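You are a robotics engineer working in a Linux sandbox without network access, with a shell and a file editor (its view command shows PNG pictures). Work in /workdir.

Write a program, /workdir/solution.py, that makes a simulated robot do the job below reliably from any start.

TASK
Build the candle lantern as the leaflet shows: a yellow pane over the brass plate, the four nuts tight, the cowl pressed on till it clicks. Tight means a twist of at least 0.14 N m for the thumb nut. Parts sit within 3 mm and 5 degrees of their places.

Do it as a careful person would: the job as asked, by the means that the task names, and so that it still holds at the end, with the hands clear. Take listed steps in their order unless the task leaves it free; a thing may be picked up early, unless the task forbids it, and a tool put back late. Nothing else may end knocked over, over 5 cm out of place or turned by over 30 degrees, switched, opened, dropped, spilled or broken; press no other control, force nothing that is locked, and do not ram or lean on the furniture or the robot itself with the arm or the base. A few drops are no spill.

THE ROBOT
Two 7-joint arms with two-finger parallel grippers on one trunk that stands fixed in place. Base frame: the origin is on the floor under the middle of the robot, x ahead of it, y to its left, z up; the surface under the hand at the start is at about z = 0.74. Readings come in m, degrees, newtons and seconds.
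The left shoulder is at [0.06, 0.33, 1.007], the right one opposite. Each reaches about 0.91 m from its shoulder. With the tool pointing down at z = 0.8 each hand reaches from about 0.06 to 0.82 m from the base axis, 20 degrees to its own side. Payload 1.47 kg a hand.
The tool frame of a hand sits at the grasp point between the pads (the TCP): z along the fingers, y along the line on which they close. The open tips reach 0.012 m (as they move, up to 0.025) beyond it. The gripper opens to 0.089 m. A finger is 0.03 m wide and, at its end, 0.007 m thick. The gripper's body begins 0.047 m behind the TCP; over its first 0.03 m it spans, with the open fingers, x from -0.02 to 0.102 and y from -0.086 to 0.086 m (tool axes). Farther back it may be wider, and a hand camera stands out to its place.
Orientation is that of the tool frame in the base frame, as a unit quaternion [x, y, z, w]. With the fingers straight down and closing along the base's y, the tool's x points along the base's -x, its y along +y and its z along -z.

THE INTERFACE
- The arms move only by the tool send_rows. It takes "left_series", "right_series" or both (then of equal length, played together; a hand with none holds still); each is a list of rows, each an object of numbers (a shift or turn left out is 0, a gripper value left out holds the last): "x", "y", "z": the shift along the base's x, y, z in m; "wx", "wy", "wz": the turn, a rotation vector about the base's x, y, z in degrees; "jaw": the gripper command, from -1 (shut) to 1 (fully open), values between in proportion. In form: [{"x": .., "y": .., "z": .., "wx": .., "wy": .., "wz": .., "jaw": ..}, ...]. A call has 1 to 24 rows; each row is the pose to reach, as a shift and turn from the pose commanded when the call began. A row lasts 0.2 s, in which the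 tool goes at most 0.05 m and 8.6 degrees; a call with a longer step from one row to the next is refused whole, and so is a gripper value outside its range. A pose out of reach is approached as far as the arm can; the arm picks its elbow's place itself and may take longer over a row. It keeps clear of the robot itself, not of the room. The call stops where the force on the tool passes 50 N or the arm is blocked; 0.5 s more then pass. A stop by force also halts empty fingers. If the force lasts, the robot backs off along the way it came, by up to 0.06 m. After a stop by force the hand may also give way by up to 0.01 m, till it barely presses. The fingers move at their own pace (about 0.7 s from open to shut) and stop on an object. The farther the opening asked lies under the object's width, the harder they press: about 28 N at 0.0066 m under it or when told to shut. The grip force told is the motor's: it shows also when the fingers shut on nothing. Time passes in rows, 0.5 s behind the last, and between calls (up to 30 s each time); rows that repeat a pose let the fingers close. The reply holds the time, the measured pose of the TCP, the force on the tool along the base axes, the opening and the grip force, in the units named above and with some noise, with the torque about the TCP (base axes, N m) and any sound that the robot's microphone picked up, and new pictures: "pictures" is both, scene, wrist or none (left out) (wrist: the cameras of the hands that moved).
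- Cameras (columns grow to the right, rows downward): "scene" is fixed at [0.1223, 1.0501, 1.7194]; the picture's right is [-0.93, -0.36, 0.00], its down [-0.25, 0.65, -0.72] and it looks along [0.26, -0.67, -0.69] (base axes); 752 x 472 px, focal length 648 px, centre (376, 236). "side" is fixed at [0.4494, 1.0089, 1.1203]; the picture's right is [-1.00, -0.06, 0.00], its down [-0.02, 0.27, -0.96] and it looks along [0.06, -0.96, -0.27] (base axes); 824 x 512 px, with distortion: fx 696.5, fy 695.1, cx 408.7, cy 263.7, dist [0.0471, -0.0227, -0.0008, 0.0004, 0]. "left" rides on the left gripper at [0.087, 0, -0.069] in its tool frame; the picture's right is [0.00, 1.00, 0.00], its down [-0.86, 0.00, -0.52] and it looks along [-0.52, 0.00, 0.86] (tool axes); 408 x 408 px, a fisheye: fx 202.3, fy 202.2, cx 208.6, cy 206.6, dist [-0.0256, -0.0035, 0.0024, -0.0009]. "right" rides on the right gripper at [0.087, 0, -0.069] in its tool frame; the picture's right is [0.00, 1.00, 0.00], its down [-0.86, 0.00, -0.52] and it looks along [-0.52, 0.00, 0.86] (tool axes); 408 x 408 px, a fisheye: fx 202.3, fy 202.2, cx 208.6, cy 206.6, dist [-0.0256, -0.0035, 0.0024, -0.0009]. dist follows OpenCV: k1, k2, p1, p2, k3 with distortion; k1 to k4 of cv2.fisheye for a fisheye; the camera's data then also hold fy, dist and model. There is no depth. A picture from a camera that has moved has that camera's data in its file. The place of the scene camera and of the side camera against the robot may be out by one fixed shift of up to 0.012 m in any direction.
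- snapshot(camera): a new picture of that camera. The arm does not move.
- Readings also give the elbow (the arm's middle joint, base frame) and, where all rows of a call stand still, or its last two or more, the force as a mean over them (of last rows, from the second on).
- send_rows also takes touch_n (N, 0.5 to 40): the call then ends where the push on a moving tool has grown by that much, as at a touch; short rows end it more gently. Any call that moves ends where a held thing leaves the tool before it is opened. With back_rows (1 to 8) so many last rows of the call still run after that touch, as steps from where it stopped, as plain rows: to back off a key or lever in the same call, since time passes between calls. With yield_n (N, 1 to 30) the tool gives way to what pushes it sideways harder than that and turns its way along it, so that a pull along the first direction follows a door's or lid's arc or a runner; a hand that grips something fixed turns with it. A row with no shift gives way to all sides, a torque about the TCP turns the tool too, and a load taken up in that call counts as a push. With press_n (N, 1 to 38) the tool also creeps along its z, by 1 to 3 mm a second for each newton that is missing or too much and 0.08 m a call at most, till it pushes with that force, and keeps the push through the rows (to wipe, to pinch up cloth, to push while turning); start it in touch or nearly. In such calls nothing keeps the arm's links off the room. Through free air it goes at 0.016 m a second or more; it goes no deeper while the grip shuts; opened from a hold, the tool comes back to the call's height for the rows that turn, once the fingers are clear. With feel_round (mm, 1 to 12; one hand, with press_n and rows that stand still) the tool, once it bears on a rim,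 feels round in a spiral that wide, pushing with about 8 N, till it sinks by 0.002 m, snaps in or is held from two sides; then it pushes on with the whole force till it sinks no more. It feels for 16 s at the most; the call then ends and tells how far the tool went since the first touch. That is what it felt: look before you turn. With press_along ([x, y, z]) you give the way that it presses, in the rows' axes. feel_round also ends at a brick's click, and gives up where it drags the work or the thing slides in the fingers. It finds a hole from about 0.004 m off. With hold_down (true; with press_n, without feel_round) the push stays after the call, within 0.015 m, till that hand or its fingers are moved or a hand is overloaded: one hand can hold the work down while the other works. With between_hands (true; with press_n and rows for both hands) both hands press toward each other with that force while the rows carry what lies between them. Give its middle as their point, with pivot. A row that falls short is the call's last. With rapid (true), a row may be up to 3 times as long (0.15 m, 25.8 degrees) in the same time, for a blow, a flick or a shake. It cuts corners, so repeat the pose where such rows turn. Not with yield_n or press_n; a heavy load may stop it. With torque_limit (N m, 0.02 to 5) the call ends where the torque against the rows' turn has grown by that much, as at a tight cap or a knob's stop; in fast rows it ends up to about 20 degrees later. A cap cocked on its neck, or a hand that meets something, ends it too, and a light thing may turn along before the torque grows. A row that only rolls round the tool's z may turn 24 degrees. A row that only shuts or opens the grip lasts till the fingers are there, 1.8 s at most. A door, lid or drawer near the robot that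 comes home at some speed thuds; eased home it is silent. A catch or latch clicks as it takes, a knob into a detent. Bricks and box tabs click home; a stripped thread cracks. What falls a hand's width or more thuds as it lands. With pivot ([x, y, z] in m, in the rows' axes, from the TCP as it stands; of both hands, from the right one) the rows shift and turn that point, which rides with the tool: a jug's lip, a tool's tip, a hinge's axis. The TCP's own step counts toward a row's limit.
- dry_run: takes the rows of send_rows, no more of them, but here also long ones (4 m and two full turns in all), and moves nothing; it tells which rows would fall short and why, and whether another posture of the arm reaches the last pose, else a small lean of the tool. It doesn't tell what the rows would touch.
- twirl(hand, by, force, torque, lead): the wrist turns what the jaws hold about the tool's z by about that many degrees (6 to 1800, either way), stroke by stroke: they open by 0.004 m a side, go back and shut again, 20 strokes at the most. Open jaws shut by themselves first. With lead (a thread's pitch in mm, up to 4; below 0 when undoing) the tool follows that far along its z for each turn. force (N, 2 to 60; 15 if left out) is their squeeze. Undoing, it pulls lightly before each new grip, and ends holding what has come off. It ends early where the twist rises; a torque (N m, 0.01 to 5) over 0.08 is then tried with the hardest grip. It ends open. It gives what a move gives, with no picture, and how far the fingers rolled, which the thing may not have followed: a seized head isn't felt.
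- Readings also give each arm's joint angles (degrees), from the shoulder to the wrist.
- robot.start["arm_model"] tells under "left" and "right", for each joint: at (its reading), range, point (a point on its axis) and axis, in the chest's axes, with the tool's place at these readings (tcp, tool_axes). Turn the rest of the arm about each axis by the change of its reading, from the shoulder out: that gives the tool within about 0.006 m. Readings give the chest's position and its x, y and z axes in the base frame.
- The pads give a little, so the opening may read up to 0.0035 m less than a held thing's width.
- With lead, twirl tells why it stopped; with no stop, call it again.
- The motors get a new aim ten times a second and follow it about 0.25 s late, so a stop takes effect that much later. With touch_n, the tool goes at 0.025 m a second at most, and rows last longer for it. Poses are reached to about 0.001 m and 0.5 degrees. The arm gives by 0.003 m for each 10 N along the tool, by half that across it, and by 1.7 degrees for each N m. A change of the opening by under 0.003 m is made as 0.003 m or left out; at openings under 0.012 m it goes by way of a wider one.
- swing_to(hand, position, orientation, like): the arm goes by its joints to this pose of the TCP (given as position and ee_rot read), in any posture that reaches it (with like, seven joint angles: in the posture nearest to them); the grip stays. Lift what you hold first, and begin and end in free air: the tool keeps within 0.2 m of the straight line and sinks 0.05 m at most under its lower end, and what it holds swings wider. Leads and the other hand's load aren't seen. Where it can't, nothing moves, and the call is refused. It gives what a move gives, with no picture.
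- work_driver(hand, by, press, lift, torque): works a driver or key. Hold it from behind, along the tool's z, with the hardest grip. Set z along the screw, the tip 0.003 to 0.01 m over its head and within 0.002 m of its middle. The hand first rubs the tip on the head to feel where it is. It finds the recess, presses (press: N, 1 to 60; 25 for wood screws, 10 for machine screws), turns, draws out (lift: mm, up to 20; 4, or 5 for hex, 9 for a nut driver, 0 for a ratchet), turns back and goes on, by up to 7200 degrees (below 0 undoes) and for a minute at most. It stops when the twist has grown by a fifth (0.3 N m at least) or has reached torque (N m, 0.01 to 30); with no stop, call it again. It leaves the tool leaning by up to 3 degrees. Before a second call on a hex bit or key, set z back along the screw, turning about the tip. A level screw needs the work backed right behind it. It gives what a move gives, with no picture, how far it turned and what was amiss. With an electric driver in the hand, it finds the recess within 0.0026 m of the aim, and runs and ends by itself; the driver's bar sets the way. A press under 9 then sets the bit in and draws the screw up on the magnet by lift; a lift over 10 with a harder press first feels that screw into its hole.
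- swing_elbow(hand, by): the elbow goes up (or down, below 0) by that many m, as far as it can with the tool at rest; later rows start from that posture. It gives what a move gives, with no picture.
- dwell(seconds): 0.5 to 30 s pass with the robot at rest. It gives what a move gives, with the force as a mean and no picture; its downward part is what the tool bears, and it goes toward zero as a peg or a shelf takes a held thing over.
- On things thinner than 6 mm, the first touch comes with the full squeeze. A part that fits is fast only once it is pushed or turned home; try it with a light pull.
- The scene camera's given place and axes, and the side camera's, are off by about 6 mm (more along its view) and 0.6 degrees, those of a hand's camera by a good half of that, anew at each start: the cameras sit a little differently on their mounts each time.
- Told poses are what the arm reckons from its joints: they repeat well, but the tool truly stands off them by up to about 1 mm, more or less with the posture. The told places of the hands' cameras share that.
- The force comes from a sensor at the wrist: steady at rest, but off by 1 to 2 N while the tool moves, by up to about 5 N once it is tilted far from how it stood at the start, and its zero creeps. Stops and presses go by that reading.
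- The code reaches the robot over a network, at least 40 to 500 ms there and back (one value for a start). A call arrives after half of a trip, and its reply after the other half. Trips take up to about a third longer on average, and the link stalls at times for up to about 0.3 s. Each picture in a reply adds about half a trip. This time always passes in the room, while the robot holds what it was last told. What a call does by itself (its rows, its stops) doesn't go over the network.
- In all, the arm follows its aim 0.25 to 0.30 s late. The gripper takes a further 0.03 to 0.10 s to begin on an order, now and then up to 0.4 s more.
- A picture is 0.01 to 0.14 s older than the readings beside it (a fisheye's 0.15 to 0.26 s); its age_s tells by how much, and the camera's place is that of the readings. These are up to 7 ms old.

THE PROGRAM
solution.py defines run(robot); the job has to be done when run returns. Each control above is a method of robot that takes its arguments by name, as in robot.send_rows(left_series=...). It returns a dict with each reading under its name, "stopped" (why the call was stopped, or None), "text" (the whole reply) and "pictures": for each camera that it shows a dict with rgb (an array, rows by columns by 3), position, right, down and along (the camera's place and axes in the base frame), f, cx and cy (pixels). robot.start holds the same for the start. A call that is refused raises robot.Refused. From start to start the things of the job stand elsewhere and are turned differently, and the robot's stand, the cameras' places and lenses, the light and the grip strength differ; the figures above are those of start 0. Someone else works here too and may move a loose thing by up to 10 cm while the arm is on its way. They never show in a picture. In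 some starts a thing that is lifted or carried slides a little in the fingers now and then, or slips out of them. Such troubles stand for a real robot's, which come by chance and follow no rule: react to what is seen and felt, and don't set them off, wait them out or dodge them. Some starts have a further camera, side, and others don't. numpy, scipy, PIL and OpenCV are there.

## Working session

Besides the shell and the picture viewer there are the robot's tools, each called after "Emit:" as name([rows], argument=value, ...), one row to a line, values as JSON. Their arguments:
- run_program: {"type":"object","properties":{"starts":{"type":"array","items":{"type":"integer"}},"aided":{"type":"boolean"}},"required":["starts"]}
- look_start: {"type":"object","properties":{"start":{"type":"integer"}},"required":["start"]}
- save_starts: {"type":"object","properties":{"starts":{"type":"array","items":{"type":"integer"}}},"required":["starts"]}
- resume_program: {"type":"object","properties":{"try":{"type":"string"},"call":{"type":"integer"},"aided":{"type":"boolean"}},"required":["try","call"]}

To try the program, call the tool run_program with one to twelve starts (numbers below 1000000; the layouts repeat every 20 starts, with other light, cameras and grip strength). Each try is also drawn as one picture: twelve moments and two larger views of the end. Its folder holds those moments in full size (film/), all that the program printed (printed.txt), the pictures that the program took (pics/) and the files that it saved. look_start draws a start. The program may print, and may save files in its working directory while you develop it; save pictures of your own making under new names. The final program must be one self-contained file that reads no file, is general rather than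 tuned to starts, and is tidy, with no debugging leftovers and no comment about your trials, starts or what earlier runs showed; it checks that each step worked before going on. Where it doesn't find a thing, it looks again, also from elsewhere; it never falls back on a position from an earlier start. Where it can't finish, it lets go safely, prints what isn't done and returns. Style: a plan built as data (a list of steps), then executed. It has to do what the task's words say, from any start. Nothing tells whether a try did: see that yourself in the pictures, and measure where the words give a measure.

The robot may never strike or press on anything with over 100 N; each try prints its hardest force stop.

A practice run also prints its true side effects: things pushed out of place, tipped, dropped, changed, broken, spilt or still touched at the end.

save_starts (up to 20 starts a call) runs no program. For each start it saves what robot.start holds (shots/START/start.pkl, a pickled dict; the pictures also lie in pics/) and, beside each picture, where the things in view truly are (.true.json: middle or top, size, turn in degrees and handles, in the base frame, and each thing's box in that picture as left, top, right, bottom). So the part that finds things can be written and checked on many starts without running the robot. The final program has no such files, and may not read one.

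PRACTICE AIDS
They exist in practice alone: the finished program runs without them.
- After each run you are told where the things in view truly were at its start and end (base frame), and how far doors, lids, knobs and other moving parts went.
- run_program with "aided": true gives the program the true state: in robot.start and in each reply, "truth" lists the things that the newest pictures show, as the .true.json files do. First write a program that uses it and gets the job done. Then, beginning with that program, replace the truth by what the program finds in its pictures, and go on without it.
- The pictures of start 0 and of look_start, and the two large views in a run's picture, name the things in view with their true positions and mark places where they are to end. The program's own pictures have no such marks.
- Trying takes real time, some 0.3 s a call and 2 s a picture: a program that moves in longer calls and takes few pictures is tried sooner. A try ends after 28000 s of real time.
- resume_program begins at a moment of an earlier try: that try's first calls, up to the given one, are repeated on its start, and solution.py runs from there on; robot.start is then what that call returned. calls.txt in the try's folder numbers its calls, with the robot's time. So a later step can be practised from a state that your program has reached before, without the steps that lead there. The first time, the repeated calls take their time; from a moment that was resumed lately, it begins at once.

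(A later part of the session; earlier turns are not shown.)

```bash
cd /workdir && cat src/f_hand.py src/g_bench.py
```

```text
# ---------------------------------------------------------------------------
# A hand: its moves, its fingers and its camera
# ---------------------------------------------------------------------------

OPEN = 0.089
WRIST_HEIGHT, WRIST_OFFSET = 0.247, 0.076
EASY_REACH, FULL_REACH, NEAR_REACH = 0.625, 0.643, 0.14
ROLL_LIMIT = 155.0
MOUNT = pose(0.0867, 0, -0.069) @ turn([0, -31.14, 0]) @ pose(yaw=90)


def jaw_for(width):
    return min(1.0, 2 * width / OPEN - 1)


class Trouble(Exception):
    """A step did not work; it may be tried again."""


class Dropped(Trouble):
    """The part has left the fingers."""


class Moved(Trouble):
    """A part is not where it was thought to be."""


class OutOfReach(Trouble):
    """The arm falls short of a pose."""


class Hand:
    def __init__(self, robot, name):
        self.robot, self.name = robot, name
        self.side = 1 if name == "left" else -1
        start = robot.start
        self.shoulder = np.add(start["chest position"], start["arm_model"][name]["point"][0])
        self.mount = Unknown(MOUNT, 4 * MM, 0.4)
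        self.held, self.heard = None, ""
        self.read(start)

    def read(self, reply):
        def reading(key):
            return reply[f"{self.name}_{key}"]

        self.tool = compose(Rotation.from_quat(reading("ee_rot")).as_matrix(), reading("position"))
        self.aim = self.tool
        self.gap, self.joints, self.elbow = reading("finger_gap"), reading("joint angles"), np.array(reading("elbow"))
        self.force, self.torque = np.array(reading("contact_force")), np.array(reading("wrist_torque"))
        self.reply, self.stopped = reply, reply["stopped"]
        self.heard += str(reply.get("heard", ""))
        if reply.get("heard"): dbg("heard", reply["heard"])
        if self.held and (self.gap < 0.5 * self.held.kind.width or "left the tool" in (self.stopped or "")):
            dbg("DROP", self.held.kind.name, self.gap, self.tool[:3, 3])
            raise Dropped(f"the {self.held.kind.name} slipped out of the fingers")

    @property
    def wrist(self):
        """The last joint's angle, which grows as the hand turns anticlockwise."""
        return self.side * self.joints[6]

    def look(self):
        picture = self.robot.snapshot(camera=self.name)["pictures"][self.name]
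        axes = Rotation.from_matrix(np.c_[picture["right"], picture["down"], picture["along"]]).as_matrix()
        self.tool = compose(axes @ MOUNT[:3, :3].T, self.tool[:3, 3])
        load = [(self.held.shape, self.tool @ self.held.value)] if self.held else []
        return View(picture, self.tool, self.mount, self.gap, load)

    def hanging(self, tool=None):
        """How far the fingertips or what they hold reach below the TCP."""
        up = (self.tool if tool is None else tool)[2, :3]
        points = gripper_shape(0.02).corners()
        if self.held:
            points = np.vstack([points, apply(self.held.value, self.held.shape.corners())])
        return -(points @ up).min()

    def bearing(self, tool):
        return math.degrees(math.atan2(tool[1, 3] - self.shoulder[1], tool[0, 3] - self.shoulder[0]))

    def roll(self, tool):
        """The last joint's angle from the middle of its range, with the arm in one upright plane."""
        return wrap(yaw_of(tool) - self.bearing(tool) + 180.0)

    def stretch(self, tool):
        """The distance from the shoulder to the wrist."""
        flange = tool[:3, 3] - WRIST_HEIGHT * tool[:3, 2] - self.shoulder
        outward = flange - tool[:3, 2] * (flange @ tool[:3, 2])
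        return float(np.linalg.norm(flange - WRIST_OFFSET * unit(outward)))

    def reaches(self, tool, limit=FULL_REACH):
        return NEAR_REACH < self.stretch(tool) < limit and abs(self.roll(tool)) < ROLL_LIMIT

    def send(self, path, jaw=None, **options):
        """One call through the poses of path. Rows count from the commanded pose, so that is kept track of."""
        rows = []
        for goal in path:
            row = dict(zip(("x", "y", "z", "wx", "wy", "wz"), np.concatenate(difference(goal, self.aim)).tolist()))
            rows.append(row if jaw is None else dict(row, jaw=jaw))
        self.read(self.robot.send_rows(**{self.name + "_series": rows}, **options))
        goal = at_height(path[-1], self.tool[2, 3]) if self.stopped and "touch_n" in options else path[-1]
        shift, rotation = difference(self.tool, goal)
        if "press_n" not in options and np.linalg.norm(shift) < 2 * MM and np.linalg.norm(rotation) < 1.0:
            self.aim = compose(turn(0.15 * rotation)[:3, :3] @ goal[:3, :3], goal[:3, 3] + 0.15 * shift)

    def line(self, start, goal, pace):
        """Poses from start to goal, turning the way that keeps the last joint off its ends."""
        begin = self.bearing(start) - 180.0 + self.wrist + wrap(self.roll(start) - self.wrist)
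        end = self.bearing(goal) - 180.0 + self.roll(goal)
        if abs(wrap(end - begin)) < 3.0:
            end = begin + wrap(end - begin)
        first, last = (pose(yaw=-yaw) @ compose(tool[:3, :3], 0.0) for yaw, tool in ((begin, start), (end, goal)))
        lean, shift = difference(last, first)[1], goal[:3, 3] - start[:3, 3]
        count = max(1, math.ceil(max(np.linalg.norm(shift) / pace, math.hypot(end - begin, *lean) / 8.0)))
        return [pose(*(start[:3, 3] + share * shift), begin + share * (end - begin)) @ turn(share * lean) @ first
                for share in np.arange(1, count + 1) / count]

    def move(self, goal, pace=0.04, jaw=None):
        """Go straight to goal through free air and come to rest there."""
        for _ in range(6):
            path = self.line(self.aim, goal, pace)
            self.send(path[:21] + path[-1:] * (len(path) <= 21), jaw)
            if self.stopped:
                raise Trouble(f"the {self.name} hand was stopped: {self.stopped}")
            if len(path) > 6:
                self.raise_elbow()
            shift, rotation = difference(goal, self.tool)
            if np.linalg.norm(shift) < 2.5 * MM and np.linalg.norm(rotation) < 1.2:
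                return
        raise OutOfReach(f"the {self.name} hand does not get to {np.round(goal[:3, 3], 3)}")

    def swing(self, goal):
        """Go to goal by the joints if there is a way, ending with the elbow up."""
        posture = [-self.side * self.bearing(goal), 5.0, 0.0, 110.0, 0.0, 65.0, self.side * self.roll(goal)]
        orientation = Rotation.from_matrix(goal[:3, :3]).as_quat().tolist()
        with contextlib.suppress(self.robot.Refused):
            self.read(self.robot.swing_to(hand=self.name, position=goal[:3, 3].tolist(), orientation=orientation, like=posture))

    def raise_elbow(self):
        """Bring the elbow back up when it has wandered to one side, where it might meet a wall."""
        aside = pose(yaw=self.bearing(self.tool))[:3, 1] @ (self.elbow - self.shoulder)
        if abs(aside) > 0.06:
            aim = self.aim
            try:
                self.read(self.robot.swing_elbow(hand=self.name, by=0.2))
            except self.robot.Refused as e:
                dbg("NOTE elbow refused", e)
            dbg("elbow", self.name, aside, pose(yaw=self.bearing(self.tool))[:3, 1] @ (self.elbow - self.shoulder), self.joints, difference(self.tool, aim), say(self.reply))

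    def open(self, width=OPEN):
        self.send([self.aim], jaw=jaw_for(width))

    def shut(self):
        self.send([self.aim] * 2, jaw=-1.0)

    def twist(self, angle, pace, **options):
        """Roll about the tool's axis, clockwise as seen from behind."""
        count = max(1, math.ceil(abs(angle) / pace))
        self.send([self.aim @ pose(yaw=angle * row / count) for row in range(1, count + 1)], **options)

    def feel(self, radius):
        """Press lightly and feel round for a hole; returns how far the hand sank from the first touch."""
        self.send([self.aim] * 2, press_n=5, feel_round=radius / MM)
        dbg("felt", say(self.reply))
        return -self.reply.get(f"the {self.name} tool went since the first touch", [0, 0, 0])[2]

    def settle(self, goal, points):
        """Come to rest at goal so that points of the tool frame are well over where they belong.

        Each approach ends with another small error, so it is repeated until the error is small enough.
        """
        for attempt in range(16):
            misses = (apply(self.tool, points) - apply(goal, points))[:, :2]
            if np.linalg.norm(misses, axis=1).max() < (0.25 + 0.025 * attempt) * MM:
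                break
            twisted = (np.linalg.norm(misses - misses.mean(0), axis=1).max() > 0.2 * MM
                       or np.linalg.norm(difference(goal, self.tool)[1]) > 0.45)
            centred = goal[:3, 3] + (goal[:3, :3] - self.tool[:3, :3]) @ points.mean(0)
            aim = goal if twisted else compose(self.aim[:3, :3], centred)
            self.send([shifted(aim, z=0.01) @ pose(yaw=2.0 * twisted), aim, aim])
        dbg("settled", attempt, np.linalg.norm(misses, axis=1).max() * 1000, difference(goal, self.tool)[1])

    def lower(self, legs, touch):
        """Go straight down until a touch; legs lists (height of the TCP to reach, length of a row)."""
        heights = [self.aim[2, 3]]
        for height, pace in legs:
            if height < heights[-1]:
                heights += list(np.linspace(heights[-1], height, math.ceil((heights[-1] - height) / pace) + 1)[1:])
        heights = heights[1:] + heights[-1:]
        for first in range(0, len(heights), 24):
            self.send([at_height(self.aim, height) for height in heights[first:first + 24]], touch_n=touch)
            if self.stopped:
                return


# ---------------------------------------------------------------------------
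# The bench: what is where, moving over it, and looking
# ---------------------------------------------------------------------------

PARK = (0.28, 0.5, 1.05)
SURVEY = {"left": [(0.36, 0.44, -45), (0.54, 0.42, -135), (0.54, 0.20, 135), (0.36, 0.24, 45)],
          "right": [(0.36, -0.38, 45), (0.54, -0.36, 135), (0.54, -0.14, -135), (0.36, -0.12, -45)]}
SURVEY_HEIGHT = 1.0
KIT = (BASE, FRAME, HOOD, CANDLE, POST, TEAL_PANE, YELLOW_PANE, DISH, COWL, NUT)
ON_TABLE = pose(z=TABLE_HEIGHT)


def area_around(point, radius):
    return np.maximum(point[:2] - radius, SEARCH_AREA[0]), np.minimum(point[:2] + radius, SEARCH_AREA[1])


def attitudes(kind):
    """The ways in which a part may rest."""
    return [shifted(ON_TABLE, z=kind.stand)]


class Bench:
    def __init__(self, robot):
        self.robot = robot
        self.hands = [Hand(robot, "left"), Hand(robot, "right")]
        self.parts, self.base, self.overview = [], None, []
        self.table = None       # an outline inside which there is surely table

    def standing(self, *without):
        return [part for part in self.parts if not part.held and part not in without]

    def lantern(self):
        return [part for part in self.parts if part.seat is not None]

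    def loose(self, *kinds):
        return [part for part in self.standing() if part.kind in kinds and part.seat is None]

    def scene(self, *without):
        return scene_of(self.standing(*without))

    # Moving

    def clearance(self, tool, gap, *without):
        """The room between the gripper and the table or the things on it, up to 30 mm."""
        gripper = gripper_shape(gap)
        corners = apply(tool, gripper.corners())
        room = [0.03, 20 * (corners[:, 2].min() - TABLE_HEIGHT)]
        for part in self.standing(*without):
            if part.kind is LEAFLET:
                room.append(part.shape.distance(apply(inverse(part.value), corners)).min() - 8 * MM)
            elif apart(part.value, tool) < 0.3:
                local = apply(inverse(tool) @ part.value, part.cloud)
                room.append(gripper.distance(local[np.hypot(local[:, 0], local[:, 1]) < 0.14]).min(initial=1.0))
        return min(room)

    def travel_height(self, below=0.025):
        """The height of the TCP at which what hangs this far below it clears everything."""
        tops = [part.top for part in self.standing() if part.kind is not LEAFLET]
        return max(tops + [TABLE_HEIGHT + 0.1]) + 0.03 + below

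    def cost(self, hand, tool, gap, below, *without):
        """How awkward it is to come down to this pose; infinite if it cannot be done."""
        above = at_height(tool, max(tool[2, 3], self.travel_height(below)))
        if not (hand.reaches(tool) and hand.reaches(above)):
            return math.inf
        room = min(self.clearance(at_height(tool, z), gap, *without) for z in np.linspace(tool[2, 3], above[2, 3], 3))
        if room < MM:
            return math.inf
        roll = abs(hand.roll(tool)) / 120
        return 0.01 / room + 0.2 * roll + roll ** 4 + max(0.0, hand.stretch(above) - 0.6) / 0.02

    def rise(self, hand):
        height = self.travel_height(hand.hanging())
        if hand.tool[2, 3] < height - 3 * MM:
            hand.move(at_height(hand.aim, height))

    def travel(self, hand, goal, jaw=None):
        """Bring the hand to where it is over goal and clear of everything, with the other hand out of the way."""
        for other in self.hands:
            if other is not hand:
                self.park(other)
        self.cross(hand, at_height(goal, max(self.travel_height(hand.hanging(goal)), goal[2, 3])), jaw)

    def cross(self, hand, goal, jaw=None):
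        self.rise(hand)
        hand.raise_elbow()
        hand.move(goal, jaw=jaw)

    def park(self, hand):
        goal = downward(PARK[0], hand.side * PARK[1], PARK[2], 180)
        if apart(hand.tool, goal) > 0.02:
            self.cross(hand, goal)

    # Looking

    def survey(self):
        """Pictures of the whole table, from both hands."""
        views = []
        for hand in self.hands:
            for x, y, yaw in SURVEY[hand.name]:
                self.travel(hand, downward(x, y, SURVEY_HEIGHT, yaw))
                views.append(hand.look())
        self.overview = views
        return views

    def look_from(self, spot, bearing, distance):
        """A picture of spot from this side of it, as a list that is empty if no hand gets there."""
        eye = spot[:2] + distance * pose(yaw=bearing)[:2, 0]
        hands = [hand for hand in self.hands if hand.held] or sorted(self.hands, key=lambda hand: math.dist(hand.tool[:2, 3], eye))
        for hand, swivel in itertools.product(hands, (0, 35, -35)):
            tool = downward(*eye, self.travel_height(hand.hanging()), bearing + 180 + swivel) @ pose(-MOUNT[0, 3])
            if hand.reaches(tool, EASY_REACH) and self.clearance(tool, OPEN) > 0.02:
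                self.travel(hand, tool)
                return [hand.look()]
        return []

    def look_around(self, spot, distance=0.14):
        return [view for bearing in (180, 270, 0, 90) for view in self.look_from(spot, bearing, distance)]

    def refine(self, views, parts, extra=(), reaches=(5.0, 3.0, 1.5, 1.0)):
        unknowns = [view.slack for view in views] + list(extra)
        fit([(view, parts) for view in views], unknowns, self.scene(*parts), reaches)

    def find_kit(self):
        """Find every part, and with their help how the cameras sit on the hands."""
        for hand in reversed(self.hands):
            hand.swing(downward(0.36, hand.side * 0.44, PARK[2], 180))
        views, mounts = self.survey(), [hand.mount for hand in self.hands]
        self.parts = find_leaflet(views)
        large = []
        for kind in KIT[:4]:
            likely = (Part(kind, place) for _, place in candidates(views, kind, ON_TABLE, SEARCH_AREA))
            large += itertools.islice((part for part in likely if not part.overlaps(self.parts + large)), 1)
        for part in large:
            part.rest(4 * MM, 5)
        self.refine(views, large, mounts, (8.0, 6.0, 4.0, 2.5, 1.5))
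        self.find_missing(views, SEARCH_AREA)
        for part in self.loose(*KIT):
            part.rest(4 * MM, 5)
        self.refine(views, self.loose(*KIT), mounts, (3.0, 1.5, 1.0))
        dbg("mounts", *[offset_from(MOUNT, mount.value) * S6 for mount in mounts])
        self.parts = find_leaflet(views) + self.loose(*KIT)
        for bearing in (180, 270, 0, 90):
            if self.missing():
                views = views + [view for y in (0.4, 0.05, -0.3) for view in self.look_from(np.array([0.46, y]), bearing, 0.12)]
                self.find_missing(views, SEARCH_AREA)
        if self.missing():
            raise Trouble("not found: " + ", ".join(kind.name for kind in self.missing()))
        self.base = self.loose(BASE)[0]
        self.base.seat = np.eye(4)
        self.place_racks()
        corners = np.vstack([apply(part.value, part.shape.corners()) for part in self.parts if part.kind is not LEAFLET])
        self.table = cv2.convexHull(corners[:, :2].astype(np.float32))
        for post in self.loose(POST):
            self.find_grooves(views, post)

    def missing(self):
        return [kind for kind in KIT if sum(part.kind is kind for part in self.parts) < kind.count]

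    def find_missing(self, views, area):
        for kind in self.missing():
            count = kind.count - sum(part.kind is kind for part in self.parts)
            self.parts += recognise(views, kind, self.standing(), count, attitudes(kind), area)

    def place_racks(self):
        """The racks are under the posts and the panes."""
        for rack, kinds, across in ((POST_RACK, (POST,), 0), (PANE_RACK, PANES, 90)):
            spots = np.array([part.value[:2, 3] for part in self.loose(*kinds)])
            along = np.linalg.svd(spots - spots.mean(0))[2][0]
            yaw = math.degrees(math.atan2(along[1], along[0])) + across
            self.parts.append(Part(rack, pose(*spots.mean(0), TABLE_HEIGHT, yaw)))

    def find_grooves(self, views, post):
        """Turn the post's frame to where the pictures show its grooves; returns how clearly they do."""
        scores = groove_scores(views, post, self.scene(post))
        post.value = post.value @ pose(yaw=SIDES[scores.argmax()])
        dbg("grooves", scores)
        return np.diff(np.sort(scores))[-1]

    def find_plate(self, views):
        """Turn the base's frame so that the brass plate is on its -y side, or opposite, which serves as well."""
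        tried = set()
        while True:
            scores = plate_scores(views, self.base, self.scene(self.base))
            on_x, on_y = scores[::2].max(), scores[1::2].max()
            dbg("plate", scores * 100)
            if abs(on_x - on_y) > 0.02 and (max(on_x, on_y) > 0.015 or min(on_x, on_y) < -0.015):
                break
            if len(tried) == 4:
                raise Trouble("the brass plate is not to be seen")
            side = max(set(range(4)) - tried, key=lambda side: scores[side])
            tried.add(side)
            views = views + self.look_from(self.base.middle, yaw_of(self.base.value) + SIDES[side], HALF + 0.14)
        if on_x > on_y:
            self.move_lantern(self.base.value @ pose(yaw=90))

    def move_lantern(self, place):
        for part in self.lantern():
            part.value = place @ part.seat

    def sight_lantern(self, views):
        """Follow the lantern as a whole, then let each of its parts settle; returns whether it is there."""
        parts, back = self.lantern(), inverse(self.base.value)
        shape = Shape()
        for part in parts:
            shape.add(part.shape, back @ part.value)
        level = pose(*self.base.value[:2, 3], TABLE_HEIGHT, yaw_of(self.base.value))
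        whole = Body(shape, level, (3 * MM, 3 * MM, 0.2 * MM), (*LEVEL, 3))
        others, slacks = self.scene(*parts) + views[-1].load, [view.slack for view in views]
        fit([(view, [whole]) for view in views], slacks, others, (6.0, 4.0, 2.5, 1.5))
        if whole.support < 0.5:
            dbg("LANTERN LOST", whole)
            return False
        for part in parts:
            part.value = whole.value @ part.seat
            play, tilt, twist = (0.05, 0.02, 0.05) if part is self.base else (0.5, 0.35, 1.5) if part.kind is POST else (0.7, 0.05, 0.7)
            part.expect(np.array([play, play, 0.3]) * MM, (tilt, tilt, twist if part.kind.period else 0.01))
        fit([(view, parts) for view in views], slacks, others, (2.0, 1.5, 1.0))
        dbg("lantern", self.base, round(whole.support, 2))
        return True

    def seek_lantern(self):
        """Find the lantern again after it has been moved."""
        slab = next((part for part in self.lantern() if part.kind is FRAME), self.base)
        for distance in (0.14, 0.22):
            old, views = self.base.value, self.look_around(self.base.middle, distance)
            attitude, area = shifted(ON_TABLE, z=slab.seat[2, 3]), area_around(self.base.middle, distance + 0.1)
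            for _, place in candidates(views, slab.kind, attitude, area)[:4]:
                yaw = yaw_of(old) + wrap(yaw_of(place) - yaw_of(old), 90)
                self.move_lantern(pose(*place[:2, 3], TABLE_HEIGHT, yaw))
                if self.sight_lantern(views):
                    return
            self.move_lantern(old)
        raise Trouble("the lantern is not to be found")

    def seek(self, spot):
        """Bring what is known about the loose parts up to date, first near spot and then all over the table."""
        for area in (area_around(spot, 0.18), SEARCH_AREA):
            views = self.survey() if area is SEARCH_AREA else self.look_around(spot)
            if np.all((area[0] < self.base.middle[:2]) & (self.base.middle[:2] < area[1])) and not self.sight_lantern(views):
                self.seek_lantern()
            for part in self.loose(*KIT):
                if np.all((area[0] < part.middle[:2]) & (part.middle[:2] < area[1])) and len(best_views(views, part)) > 1:
                    if polish(views, part, self.scene(part), 3 * MM) < LIKELY:
                        dbg("gone", part)
                        self.parts.remove(part)
            self.find_missing(views, area)
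            for post in self.loose(POST):
                if len(best_views(views, post)) > 1:
                    self.find_grooves(views, post)
            if not self.missing():
                return
```

```bash
cd /workdir && cat src/h_builder.py src/i_plan.py
```

```text
# ---------------------------------------------------------------------------
# Handling the parts
# ---------------------------------------------------------------------------

TOUCH = 3.5
ROOM = 16 * MM          # how much wider the fingers open to pass a part
ROUND_HOPS = [(0, 0, 0)] + [(x, y, 0) for x, y in polygon(1.1, sides=6)[[3, 2, 4, 1, 5, 0]]]
PANE_HOPS = [(0, 0, 0), (0, 0.7, 0), (0, -0.7, 0), (0, 0.5, 0.9), (0, 0.5, -0.9),
             (0, -0.5, 0.9), (0, -0.5, -0.9), (0, 1.4, 0), (0, -1.4, 0)]
STROKE = 150.0          # how far the wrist rolls to either side of its middle
PITCH = 0.8 * MM
TWIST = 0.145           # N m: a nut that holds this much at rest is tight
HOLD = 7.0              # N: the push that keeps the lantern from turning with a nut


@dataclass
class Seat:
    """Where a part belongs, in the base's frame."""
    kind: Kind
    place: np.ndarray
    entry: float            # the height of its foot where it first meets the lantern
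    host: Kind = BASE       # the sort of part that takes it
    proud: float = 0.0      # how far above its place it comes to rest if it is only set on
    push: float = 0.0       # the force that clicks it home from there

    def places(self):
        return [self.place @ pose(yaw=yaw) for yaw in np.arange(0, 360, self.kind.period or 30)]


@dataclass
class Way:
    """How a part gets from where it is to a place."""
    cost: float
    hand: Hand = None
    grip: np.ndarray = None
    index: int = 0


class Builder(Bench):
    def __init__(self, robot):
        super().__init__(robot)
        self.barred = []    # poses that an arm has turned out not to reach
        self.target = None  # the part that is being worked with

    # Choosing

    def ways(self, part, places, leans=(0,), hands=None):
        """The best way to take the part to one of places."""
        kind, best = part.kind, Way(math.inf)
        for hand in hands or self.hands:
            placing = {}
            for grip in (grip for lean in leans for grip in kind.grips(lean)):
                tool = part.value @ grip
                if any(other is hand and np.allclose(tool, barred, atol=0.1) for other, barred in self.barred):
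                    continue
                cost = self.cost(hand, tool, kind.width + ROOM, grip[2, 3], part) + (180 - tilt_of(tool)) / 10
                for index, place in enumerate(places if cost < best.cost else []):
                    key = (np.round(place @ grip, 4) + 0.0).tobytes()
                    if key not in placing:
                        placing[key] = self.cost(hand, place @ grip, kind.width + 10 * MM, grip[2, 3], part)
                    if cost + placing[key] < best.cost:
                        best = Way(cost + placing[key], hand, grip, index)
        return best

    def free_spots(self, part):
        """Places on the table for the part, those with the most room and nearest to it first."""
        radius = np.hypot(*part.cloud[:, :2].T).max() * (0.85 if part.kind.period == 90 else 1.0)
        spots = [spot for spot in np.mgrid[0.28:0.69:0.015, -0.3:0.46:0.015].reshape(2, -1).T
                 if cv2.pointPolygonTest(self.table, tuple(spot), True) > radius]
        things = np.vstack([apply(other.value, other.cloud[other.cloud[:, 2] < 0.1][::3])[:, :2] for other in self.standing(part)])
        room = np.array([np.linalg.norm(things - spot, axis=1).min() for spot in spots]) - radius
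        rating = np.minimum(room, 0.06) - 0.05 * np.linalg.norm(spots - part.middle[:2], axis=1)
        return [pose(*spots[i], TABLE_HEIGHT) for i in np.argsort(-rating) if room[i] > 0.012]

    def occupant(self, seat):
        return next((part for part in self.lantern() if part.kind is seat.kind and apart(part.seat, seat.place) < 5 * MM), None)

    # Picking up and putting down

    def sight(self, views, part, spread):
        """Fit the part to pictures taken on the way to it."""
        before = part.value
        if part.seat is not None:
            there = self.sight_lantern(views)
        else:
            part.rest(spread, spread / MM, 0.5 * MM)
            self.refine(views, [part], reaches=(7.0, 4.0, 2.5, 1.5, 1.0))
            share = cover(views[-1:], part, self.scene(part))
            dbg("sight", part, round(share, 2), (part.value - before)[:3, 3] * 1000)
            there = part.support > 0.4 and share > 0.1 and part.support + share > 0.9
        if not there:
            part.value = before
            raise Moved(f"the {part.kind.name} is not where it was")

    def reach_for(self, hand, part, grip):
        """Bring the open fingers round the part, looking twice on the way."""
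        kind = part.kind
        self.travel(hand, part.value @ grip @ pose(0, 0.04), jaw=jaw_for(kind.width + ROOM))
        views = [hand.look()]
        self.sight(views, part, 4 * MM)
        goal = part.value @ grip
        self.travel(hand, goal)
        hand.lower([(goal[2, 3] + kind.height - kind.tips + 0.02, 0.01)], TOUCH)
        views.append(hand.look())
        if kind in PANES:
            self.sight(views[1:], part, 0.2 * MM)
        else:
            self.sight(views, part, 2 * MM)
        if kind is POST:
            before = part.value
            self.find_grooves(self.overview + views, part)
            if not np.allclose(part.value, before):
                raise Trouble("the post's grooves face another way")
        goal = part.value @ grip
        hand.move(at_height(goal, hand.aim[2, 3] - 8 * MM), 0.01)
        hand.lower([(goal[2, 3], 0.01)], TOUCH)
        if hand.tool[2, 3] > goal[2, 3] + 2 * MM:
            raise Moved(f"the fingers met something on the way down to the {kind.name}")

    def grasp(self, hand, part):
        hand.shut()
        dbg("shut", hand.gap, hand.force)
        if abs(hand.gap + 0.5 * MM - part.kind.width) > min(3 * MM, 0.5 * part.kind.width):
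            hand.open(part.kind.width + ROOM)
            raise Moved(f"the {part.kind.name} is not between the fingers")

    def pick(self, way, part):
        hand = way.hand
        try:
            self.reach_for(hand, part, way.grip)
        except OutOfReach:
            self.barred.append((hand, part.value @ way.grip))
            raise
        self.grasp(hand, part)
        off = offset_from(hand.tool, part.value @ way.grip) * [1, 0, 1, 0, 1, 0]    # the pads centre it and square it up
        part.grasp = part.value = nudged(np.eye(4), off) @ inverse(way.grip)
        part.held, hand.held = True, part
        dbg("LIFT", part.kind.name, hand.reply["t"], hand.tool[:3, 3])
        hand.move(shifted(hand.aim, z=0.02), 0.007)
        self.rise(hand)

    def release(self, hand):
        part = hand.held
        part.value, part.held, hand.held = hand.tool @ part.value, False, None
        hand.open(part.kind.width + 10 * MM)

    def put_down(self, hand, place):
        part = hand.held
        goal = place @ inverse(part.value)
        self.travel(hand, goal)
        hand.lower([(goal[2, 3] + 8 * MM, 0.01), (goal[2, 3] - 5 * MM, 1.5 * MM)], TOUCH)
        dbg("put down, short", (hand.tool[2, 3] - goal[2, 3]) * 1000)
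        if not hand.stopped or hand.tool[2, 3] - goal[2, 3] > part.kind.height - part.kind.tips:
            raise Trouble(f"the {part.kind.name} does not come down on the table")
        self.release(hand)
        part.value = place
        self.rise(hand)

    def relay(self, part, suits, turns):
        """Set the part down elsewhere on the table, at a spot that suits what is to follow."""
        for spot in self.free_spots(part):
            places = [spot @ pose(yaw=yaw_of(part.value) + yaw) for yaw in turns]
            if suits(places[0]):
                way = self.ways(part, places)
                if way.cost > 4:
                    way = self.ways(part, places, (0, 12, -12, 24, -24))
                if way.hand:
                    dbg("RELAY", part.kind.name, way.hand.name, way.cost, 180 - tilt_of(way.grip), spot[:2, 3])
                    self.pick(way, part)
                    return self.put_down(way.hand, places[way.index])
        raise Trouble(f"the {part.kind.name} cannot be brought within reach")

    # Fitting a part to the lantern

    def sight_held(self, view, part):
        """Find the part between the fingers, where it may have slid down."""
        others, down = self.scene(), -view.tool[2, :3]
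        slides = np.arange(-12, (part.kind.height - part.kind.tips) / MM, 1.5) * MM
        places = [shifted(part.grasp, *(slide * down)) for slide in slides]
        pixels = pixels_over(view, np.vstack([apply(view.tool @ place, part.shape.corners()) for place in places]), (24, 140))
        edges, tones = [], []
        for part.value in places:
            edges.append(likeness(view, part, others))
            tones.append(tones_on(view, part, others, pixels))
        scores = np.array(edges) + 20 * np.array([(tone - 0.5).sum() for tone in tones]) / (len(tones[np.abs(slides).argmin()]) + 20)
        beside = np.pad(scores, 2, "edge")      # the ends of a part make a sharp peak, its sides do not
        best = int(np.argmax(scores - 0.8 * np.maximum(beside[:-4], beside[4:]) - 0.5 * (np.abs(slides) > 2 * MM) - 20 * np.abs(slides)))
        slid = abs(slides[best]) > 2 * MM
        part.value = places[best] if slid else part.grasp
        part.expect((0.6 * MM, 0.4 * MM, 2 * MM if slid else 0.6 * MM), (0.12, 0.6 if slid else 0.25, 0.35), inverse(part.value))
        if not part.kind.period:
            part.weight[5, 5] += 1e8
        fit([(view, [part])], (), others, (2.5, 1.5, 1.0))
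        view.load = [(part.shape, part.place(view))]
        dbg("held", "SLID" if slid else "", round(slides[best] * 1000), (part.value - part.grasp)[:3, 3] * 1000, part)

    def entrance(self, seat, place):
        """Where the place is, going by the tops of the one or two parts that take the new one."""
        hosts = sorted((part for part in self.lantern() if part.kind is seat.host), key=lambda part: apart(part.seat, place))[:2]
        back = inverse(self.base.value)
        tops = [apply(back @ host.value, (0, 0, host.kind.height)) for host in hosts]
        feet = [host.seat[:3, 3] for host in hosts]
        if len(hosts) == 1:
            twist = yaw_of(back @ hosts[0].value @ inverse(hosts[0].seat))
        else:
            twist = math.degrees(np.cross(unit(feet[1] - feet[0]), unit(tops[1] - tops[0]))[2])
        return self.base.value @ pose(*np.mean(tops, 0)[:2], 0, twist) @ pose(*-np.mean(feet, 0)[:2]) @ place

    def aim(self, hand, seat, place):
        """Bring the held part close over its place; returns the tool's pose with it seated."""
        part, views = hand.held, []
        hover = seat.entry + 6 * MM - place[2, 3]
        for _ in range(5):
            views = views[-1:] + [hand.look()]
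            self.sight_held(views[-1], part)
            if not self.sight_lantern(views):
                self.seek_lantern()
                self.travel(hand, self.base.value @ place @ inverse(part.value))
                views = []
                continue
            goal = self.entrance(seat, place) @ inverse(views[-1].slack.value @ part.value)
            shift, rotation = difference(goal, hand.tool)
            dbg("error", shift * 1000, rotation)
            if -shift[2] < hover + 0.02 and np.linalg.norm(shift[:2]) < 3 * MM:
                return goal
            hand.move(at_height(goal, max(hand.aim[2, 3], goal[2, 3] + hover)))
            hand.lower([(goal[2, 3] + hover, 0.01)], TOUCH)
        raise Trouble(f"the {part.kind.name} cannot be lined up")

    def insert(self, hand, seat, place):
        """Lower the held part into its place. Where it meets an edge, it is set down beside that, or feels its way."""
        part = hand.held
        self.travel(hand, self.base.value @ place @ inverse(part.value))
        corners, rim = part.shape.corners(), seat.entry - place[2, 3] - seat.proud
        edge = -math.inf        # the greatest height at which the hand has been stopped

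        def sunk():
            """Whether the part is in, allowing for a slide in the fingers that the camera has not shown."""
            short = hand.tool[2, 3] - seated - seat.proud
            dbg("lowered, short", short * 1000, hand.force, hand.torque, bool(hand.stopped))
            return short < np.clip(0.45 * rim, 1.6 * MM, 0.03) or edge - hand.tool[2, 3] > max(rim - 1.5 * MM, 2 * MM)

        for attempt in range(4):
            goal = self.aim(hand, seat, place)
            foot = apply(part.value, corners[corners[:, 2] < corners[:, 2].min() + 0.1 * MM])
            seated, slid = goal[2, 3], max(0.0, (part.value - part.grasp)[2, 3])
            entry = seated + seat.entry - place[2, 3]
            legs = [(entry + 1.5 * MM, 2 * MM), (entry - 4.5 * MM, 0.7 * MM), (seated + 5 * MM, 0.01), (seated - slid - 4 * MM, 1.5 * MM)]
            feels = part.kind in (POST, HOOD) or attempt > 1
            for x, y, yaw in (PANE_HOPS if part.kind in PANES else ROUND_HOPS)[:2 if feels else None]:
                hand.settle(at_height(goal @ pose(x * MM, y * MM, 0, yaw), max(entry, edge) + 5 * MM), foot)
                hand.lower(legs, 3.0)
                edge = max(edge, hand.tool[2, 3])
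                if feels and not sunk():
                    hand.feel(3 * MM)
                    hand.lower(legs[2:], 3.0)
                if sunk() and (part.kind is not POST or self.find_pocket(hand, seated)):
                    return
                hand.move(at_height(hand.aim, max(entry, edge) + 5 * MM), 0.007)
        raise Trouble(f"the {part.kind.name} does not go in")

    def find_pocket(self, hand, seated):
        """Work a post that is down its rod into the square pocket; seated is the hand's height to be expected then."""
        if abs(hand.tool[2, 3] - seated) < 0.7 * MM or hand.feel(1.5 * MM) > 2 * MM:
            return True
        above, plate = shifted(hand.aim, z=5 * MM), None
        for twist in (12.0, 0.0, 2.0, -2.0):        # turned askew, it tells the height of the plate
            hand.move(at_height(hand.aim, above[2, 3]), 0.007)
            hand.move(above @ pose(yaw=twist))
            hand.lower([(above[2, 3] - 12 * MM, MM)], 3.0)
            dbg("lowered, pocket", (hand.tool[2, 3] - seated) * 1000)
            if plate is None:
                plate = hand.tool[2, 3]
            elif plate - hand.tool[2, 3] > 2 * MM or hand.feel(1.5 * MM) > 2 * MM:
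                return True
        return False

    def press(self, hand, part, force):
        """Push down on the part, listening for its click."""
        hand.heard = ""
        hand.lower([(hand.tool[2, 3] - 16 * MM, MM)], force)
        part.fast = "snap" in hand.heard
        dbg("pressed", part.fast, hand.tool[:3, 3] * 1000, hand.force, say(hand.reply))
        hand.move(shifted(hand.aim, z=max(0.0, hand.force[2]) * 0.3 * MM), 0.005)

    def confirm(self, hand, part):
        """Look whether the part sits in its place."""
        self.rise(hand)
        aside = hand.aim @ pose(0, 0.04)
        self.travel(hand, aside if hand.reaches(aside, EASY_REACH) else hand.aim @ pose(0, -0.04))
        views = [hand.look()]
        for _ in range(2):
            if not self.sight_lantern(views):
                self.seek_lantern()
            share, off = cover(views, part, self.scene(part)), offset_from(self.base.value @ part.seat, part.value)
            dbg("confirm", part, round(share, 2), off * S6)
            for dz in (0, 3, 6):
                probe = Part(part.kind, shifted(self.base.value @ part.seat, z=dz * MM))
                probe.rest(0.5 * MM, 2, 3 * MM)
                fit([(view, [probe]) for view in views], (), self.scene(part), (3.0, 2.0, 1.5, 1.0))
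                dbg("probe", part.kind.name, dz, (probe.value - self.base.value @ part.seat)[2, 3] * 1000, probe.support, probe.count)
            if part.support + share > 0.8 and np.linalg.norm(off[:3]) < 2.5 * MM:
                return
            views = self.look_around(part.middle)
        part.seat = None
        raise Moved(f"the {part.kind.name} is not in its place")

    def choose(self, seat):
        """A part for the seat and a way to it; the part is first set down nearer if no hand reaches both."""
        for _ in range(3):
            parts, places = self.loose(seat.kind), [self.base.value @ place for place in seat.places()]
            if not parts:
                raise Moved(f"no {seat.kind.name} is to be found")
            way, self.target = min(((self.ways(part, places), part) for part in parts), key=lambda pair: pair[0].cost)
            if way.hand:
                return way, self.target
            self.target = min(parts, key=lambda part: apart(part.value, self.base.value))
            self.relay(self.target, lambda place: self.ways(Part(seat.kind, place), places).cost < 6, range(0, 360, 45))
        raise Trouble(f"no hand can bring the {seat.kind.name} to its place")

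    def install(self, seat):
        if self.occupant(seat):
            return
        way, part = self.choose(seat)
        place = seat.places()[way.index]
        dbg("STEP", seat.kind.name, "-", "-", way.hand.name, way.cost)
        self.pick(way, part)
        self.insert(way.hand, seat, place)
        if seat.push:
            self.press(way.hand, part, seat.push)
        self.release(way.hand)
        part.seat = shifted(place, z=0.0 if part.fast else seat.proud)
        part.value = self.base.value @ part.seat
        self.confirm(way.hand, part)

    def go_to(self, part):
        """The way to grip a part on the lantern."""
        self.target, way = part, self.ways(part, [part.value])
        if not way.hand:
            raise Trouble(f"no hand reaches the {part.kind.name}")
        return way

    def tighten(self, seat):
        """Turn the nut down, stroke by stroke, until the twist says that it is tight."""
        nut = self.occupant(seat)
        way = self.go_to(nut)
        hand, idle = way.hand, []
        self.reach_for(hand, nut, way.grip)
        centre, before, turned = shifted(hand.aim, z=-nut.seat[2, 3]), self.base.value, 0.0

        def regrip():
            """Go back by eighths of a turn, which brings the pads onto flats again."""
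            hand.open(NUT.width + 10 * MM)
            hand.twist(-45 * ((STROKE - hand.wrist) // 45), 23)
            idle.append(hand.torque[2])
            hand.move(downward(*centre[:2, 3], centre[2, 3] + max(nut.seat[2, 3], seat.place[2, 3] + 2 * MM), yaw_of(hand.tool)))
            idle.append(hand.torque[2])
            self.grasp(hand, nut)

        for _ in range(16):
            regrip()
            start = hand.wrist
            if not nut.fast:
                hand.twist(start + STROKE, 12.6, press_n=HOLD, torque_limit=0.1)
            turned += start - hand.wrist
            nut.seat = at_height(nut.seat, max(seat.place[2, 3], nut.seat[2, 3] - PITCH * (start - hand.wrist) / 360))
            if hand.stopped or nut.fast:
                regrip()
                nut.fast = self.draw_up(hand, np.mean(idle[-6:]))
                if nut.fast:
                    break
        hand.open(NUT.width + 10 * MM)
        if not nut.fast:
            raise Trouble("the nut does not get tight")
        nut.seat = at_height(nut.seat, seat.place[2, 3])
        self.confirm(hand, nut)
        dbg("NOTE nut", nut.fast, round(turned), offset_from(before, self.base.value)[[0, 1, 5]] * S6[[0, 1, 5]])

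    def draw_up(self, hand, idle):
        """Turn on in small steps until a little after the twist, read at rest, is that of a tight nut."""
        twists, gaps = [], []
        for _ in range(30):
            hand.send([hand.aim @ pose(yaw=angle) for angle in (1, 2, 3, 3)], press_n=HOLD)
            twists.append(hand.torque[2] - idle)
            gaps.append(hand.gap)
            if len(twists) > 4 and np.mean(twists[-5:-2]) > TWIST:
                dbg("drawn", " ".join(f"{t * 100:.0f}/{g * 1000 - 20:.1f}" for t, g in zip(twists, gaps)))
                return True
        dbg("drawn NOT", " ".join(f"{t * 100:.0f}/{g * 1000 - 20:.1f}" for t, g in zip(twists, gaps)))
        return False

    def click(self, seat):
        """If the cowl has not clicked in the fingers, push it home with the fingertips on its dome."""
        cowl = self.occupant(seat)
        if cowl.fast:
            return
        way = self.go_to(cowl)
        hand = way.hand
        self.travel(hand, cowl.value @ way.grip, jaw=-1.0)
        self.sight([hand.look()], cowl, 2 * MM)
        goal = at_height(cowl.value @ way.grip, cowl.top + tip_reach(0.0))
        self.travel(hand, goal)
        hand.lower([(goal[2, 3] + 8 * MM, 0.01), (goal[2, 3] - 0.012, MM)], TOUCH)
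        self.press(hand, cowl, 35)
        if not cowl.fast:
            raise Trouble("the cowl does not click")
        cowl.seat = seat.place
        self.confirm(hand, cowl)

    def bring_base(self):
        """See that the hand that serves the racks reaches all over the base."""
        rack = np.mean([part.middle for part in self.loose(POST, *PANES)], 0)
        hand = min(self.hands, key=lambda hand: math.dist(hand.shoulder, rack))

        def suits(place, limit=EASY_REACH):
            return all(hand.stretch(downward(*apply(place, (x, y, 0))[:2], self.travel_height(0.08), 0)) < limit for x, y in CORNERS)

        self.target = self.base
        if not suits(self.base.value, FULL_REACH - 5 * MM):
            self.relay(self.base, suits, (0,))
            if not self.sight_lantern(self.look_around(self.base.middle, HALF + 0.12)):
                self.seek_lantern()
            self.overview = self.survey()
        self.find_plate(self.overview)

    # Getting over a trouble

    def recover(self, trouble):
        """Free the hands, and find out afresh what has changed."""
        spot = self.target.middle if self.target else None
        for hand in self.hands:
            if hand.held and isinstance(trouble, Dropped):
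                part, spot = hand.held, hand.tool[:3, 3]
                self.release(hand)
                if part is self.base:
                    self.move_lantern(pose(*part.value[:2, 3], TABLE_HEIGHT, yaw_of(part.value)))
                else:
                    self.parts.remove(part)
            elif hand.held:
                self.set_aside(hand)
                spot = self.target.middle
            self.rise(hand)
        if isinstance(trouble, (Moved, Dropped)):
            self.seek(spot)
            dbg("NOTE seek", *self.loose(self.target.kind), [kind.name for kind in self.missing()])

    def set_aside(self, hand):
        part = hand.held
        self.rise(hand)
        held, part.value = part.value, hand.tool @ part.value
        spots = [spot @ pose(yaw=yaw_of(part.value) + yaw) for spot in self.free_spots(part) for yaw in SIDES]
        part.value = held
        self.put_down(hand, next(spot for spot in spots if self.cost(hand, spot @ inverse(held), OPEN, 0.08) < math.inf))

    def carry_out(self, step):
        """Do the step, and after a trouble put things in order and try again."""
        trouble = None
        for _ in range(6):
            try:
                if trouble:
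                    self.recover(trouble)
                return step.action(self, *step.arguments)
            except Trouble as new:
                dbg("TROUBLE", type(new).__name__, new)
                print("trouble:", new)
                trouble = new
        raise trouble


# ---------------------------------------------------------------------------
# The plan
# ---------------------------------------------------------------------------

RECESS, POCKET = 13 * MM, 13 * MM
POST_TOP = POCKET + POST_LENGTH
FRAME_TOP = POST_TOP + FRAME_THICKNESS
HOOD_FOOT = FRAME_TOP - 6.5 * MM
COWL_FOOT = HOOD_FOOT + 41 * MM


@dataclass
class Step:
    name: str
    action: object
    arguments: tuple = ()


def make_plan():
    """The leaflet's steps, in the frame of a base whose brass plate is on its -y side."""
    def fit_in(name, *seat):
        return Step(name, Builder.install, (Seat(*seat),))

    plan = [Step("find the parts", Builder.find_kit),
            Step("have the base within reach and find its brass plate", Builder.bring_base),
            fit_in("the dish into the recess", DISH, pose(z=RECESS), PLATE_TOP),
            fit_in("the candle into the dish", CANDLE, pose(z=RECESS + 3 * MM), RECESS + 16 * MM, DISH)]
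    for i, (x, y) in enumerate(CORNERS):
        plan.append(fit_in(f"post {i + 1} over its rod", POST, pose(x, y, POCKET, 180 + 90 * i), ROD_TOP))
    for i, (kind, yaw) in enumerate([(YELLOW_PANE, 0), (YELLOW_PANE, 180), (TEAL_PANE, 90), (TEAL_PANE, 270)]):
        plan.append(fit_in(f"{kind.name} {i % 2 + 1} into its grooves", kind, pose(yaw=yaw) @ pose(0, -ROD, PLATE_TOP), POST_TOP, POST))
    plan.append(fit_in("the frame over the rods", FRAME, pose(z=POST_TOP), ROD_TOP))
    for i, (x, y) in enumerate(CORNERS[::2] + CORNERS[1::2]):
        plan.append(fit_in(f"nut {i + 1} onto its rod", NUT, pose(x, y, FRAME_TOP), ROD_TOP, BASE, 5 * MM))
        plan.append(Step(f"nut {i + 1} tight", Builder.tighten, plan[-1].arguments))
    plan += [step for step in plan if step.action is Builder.tighten]
    plan.append(fit_in("the hood into the frame", HOOD, pose(z=HOOD_FOOT), FRAME_TOP, FRAME))
    plan.append(fit_in("the cowl onto the chimney", COWL, pose(z=COWL_FOOT), HOOD_FOOT + 50 * MM, HOOD, 1.5 * MM, 25.0))
    plan.append(Step("the cowl clicked home", Builder.click, plan[-1].arguments))
    return plan


def run(robot):
    builder, plan, done = Builder(robot), make_plan(), 0
    try:
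        if STATE:
            restore(builder, STATE); done = STATE["step"]
        for step in plan[done:]:
            keep(builder, done)
            builder.carry_out(step)
            done += 1
    except (Trouble, robot.Refused) as trouble:
        print(f"Stopped, as {trouble}. Not done: " + "; ".join(step.name for step in plan[done:done + 1]))
    for hand in builder.hands:
        builder.park(hand)
```

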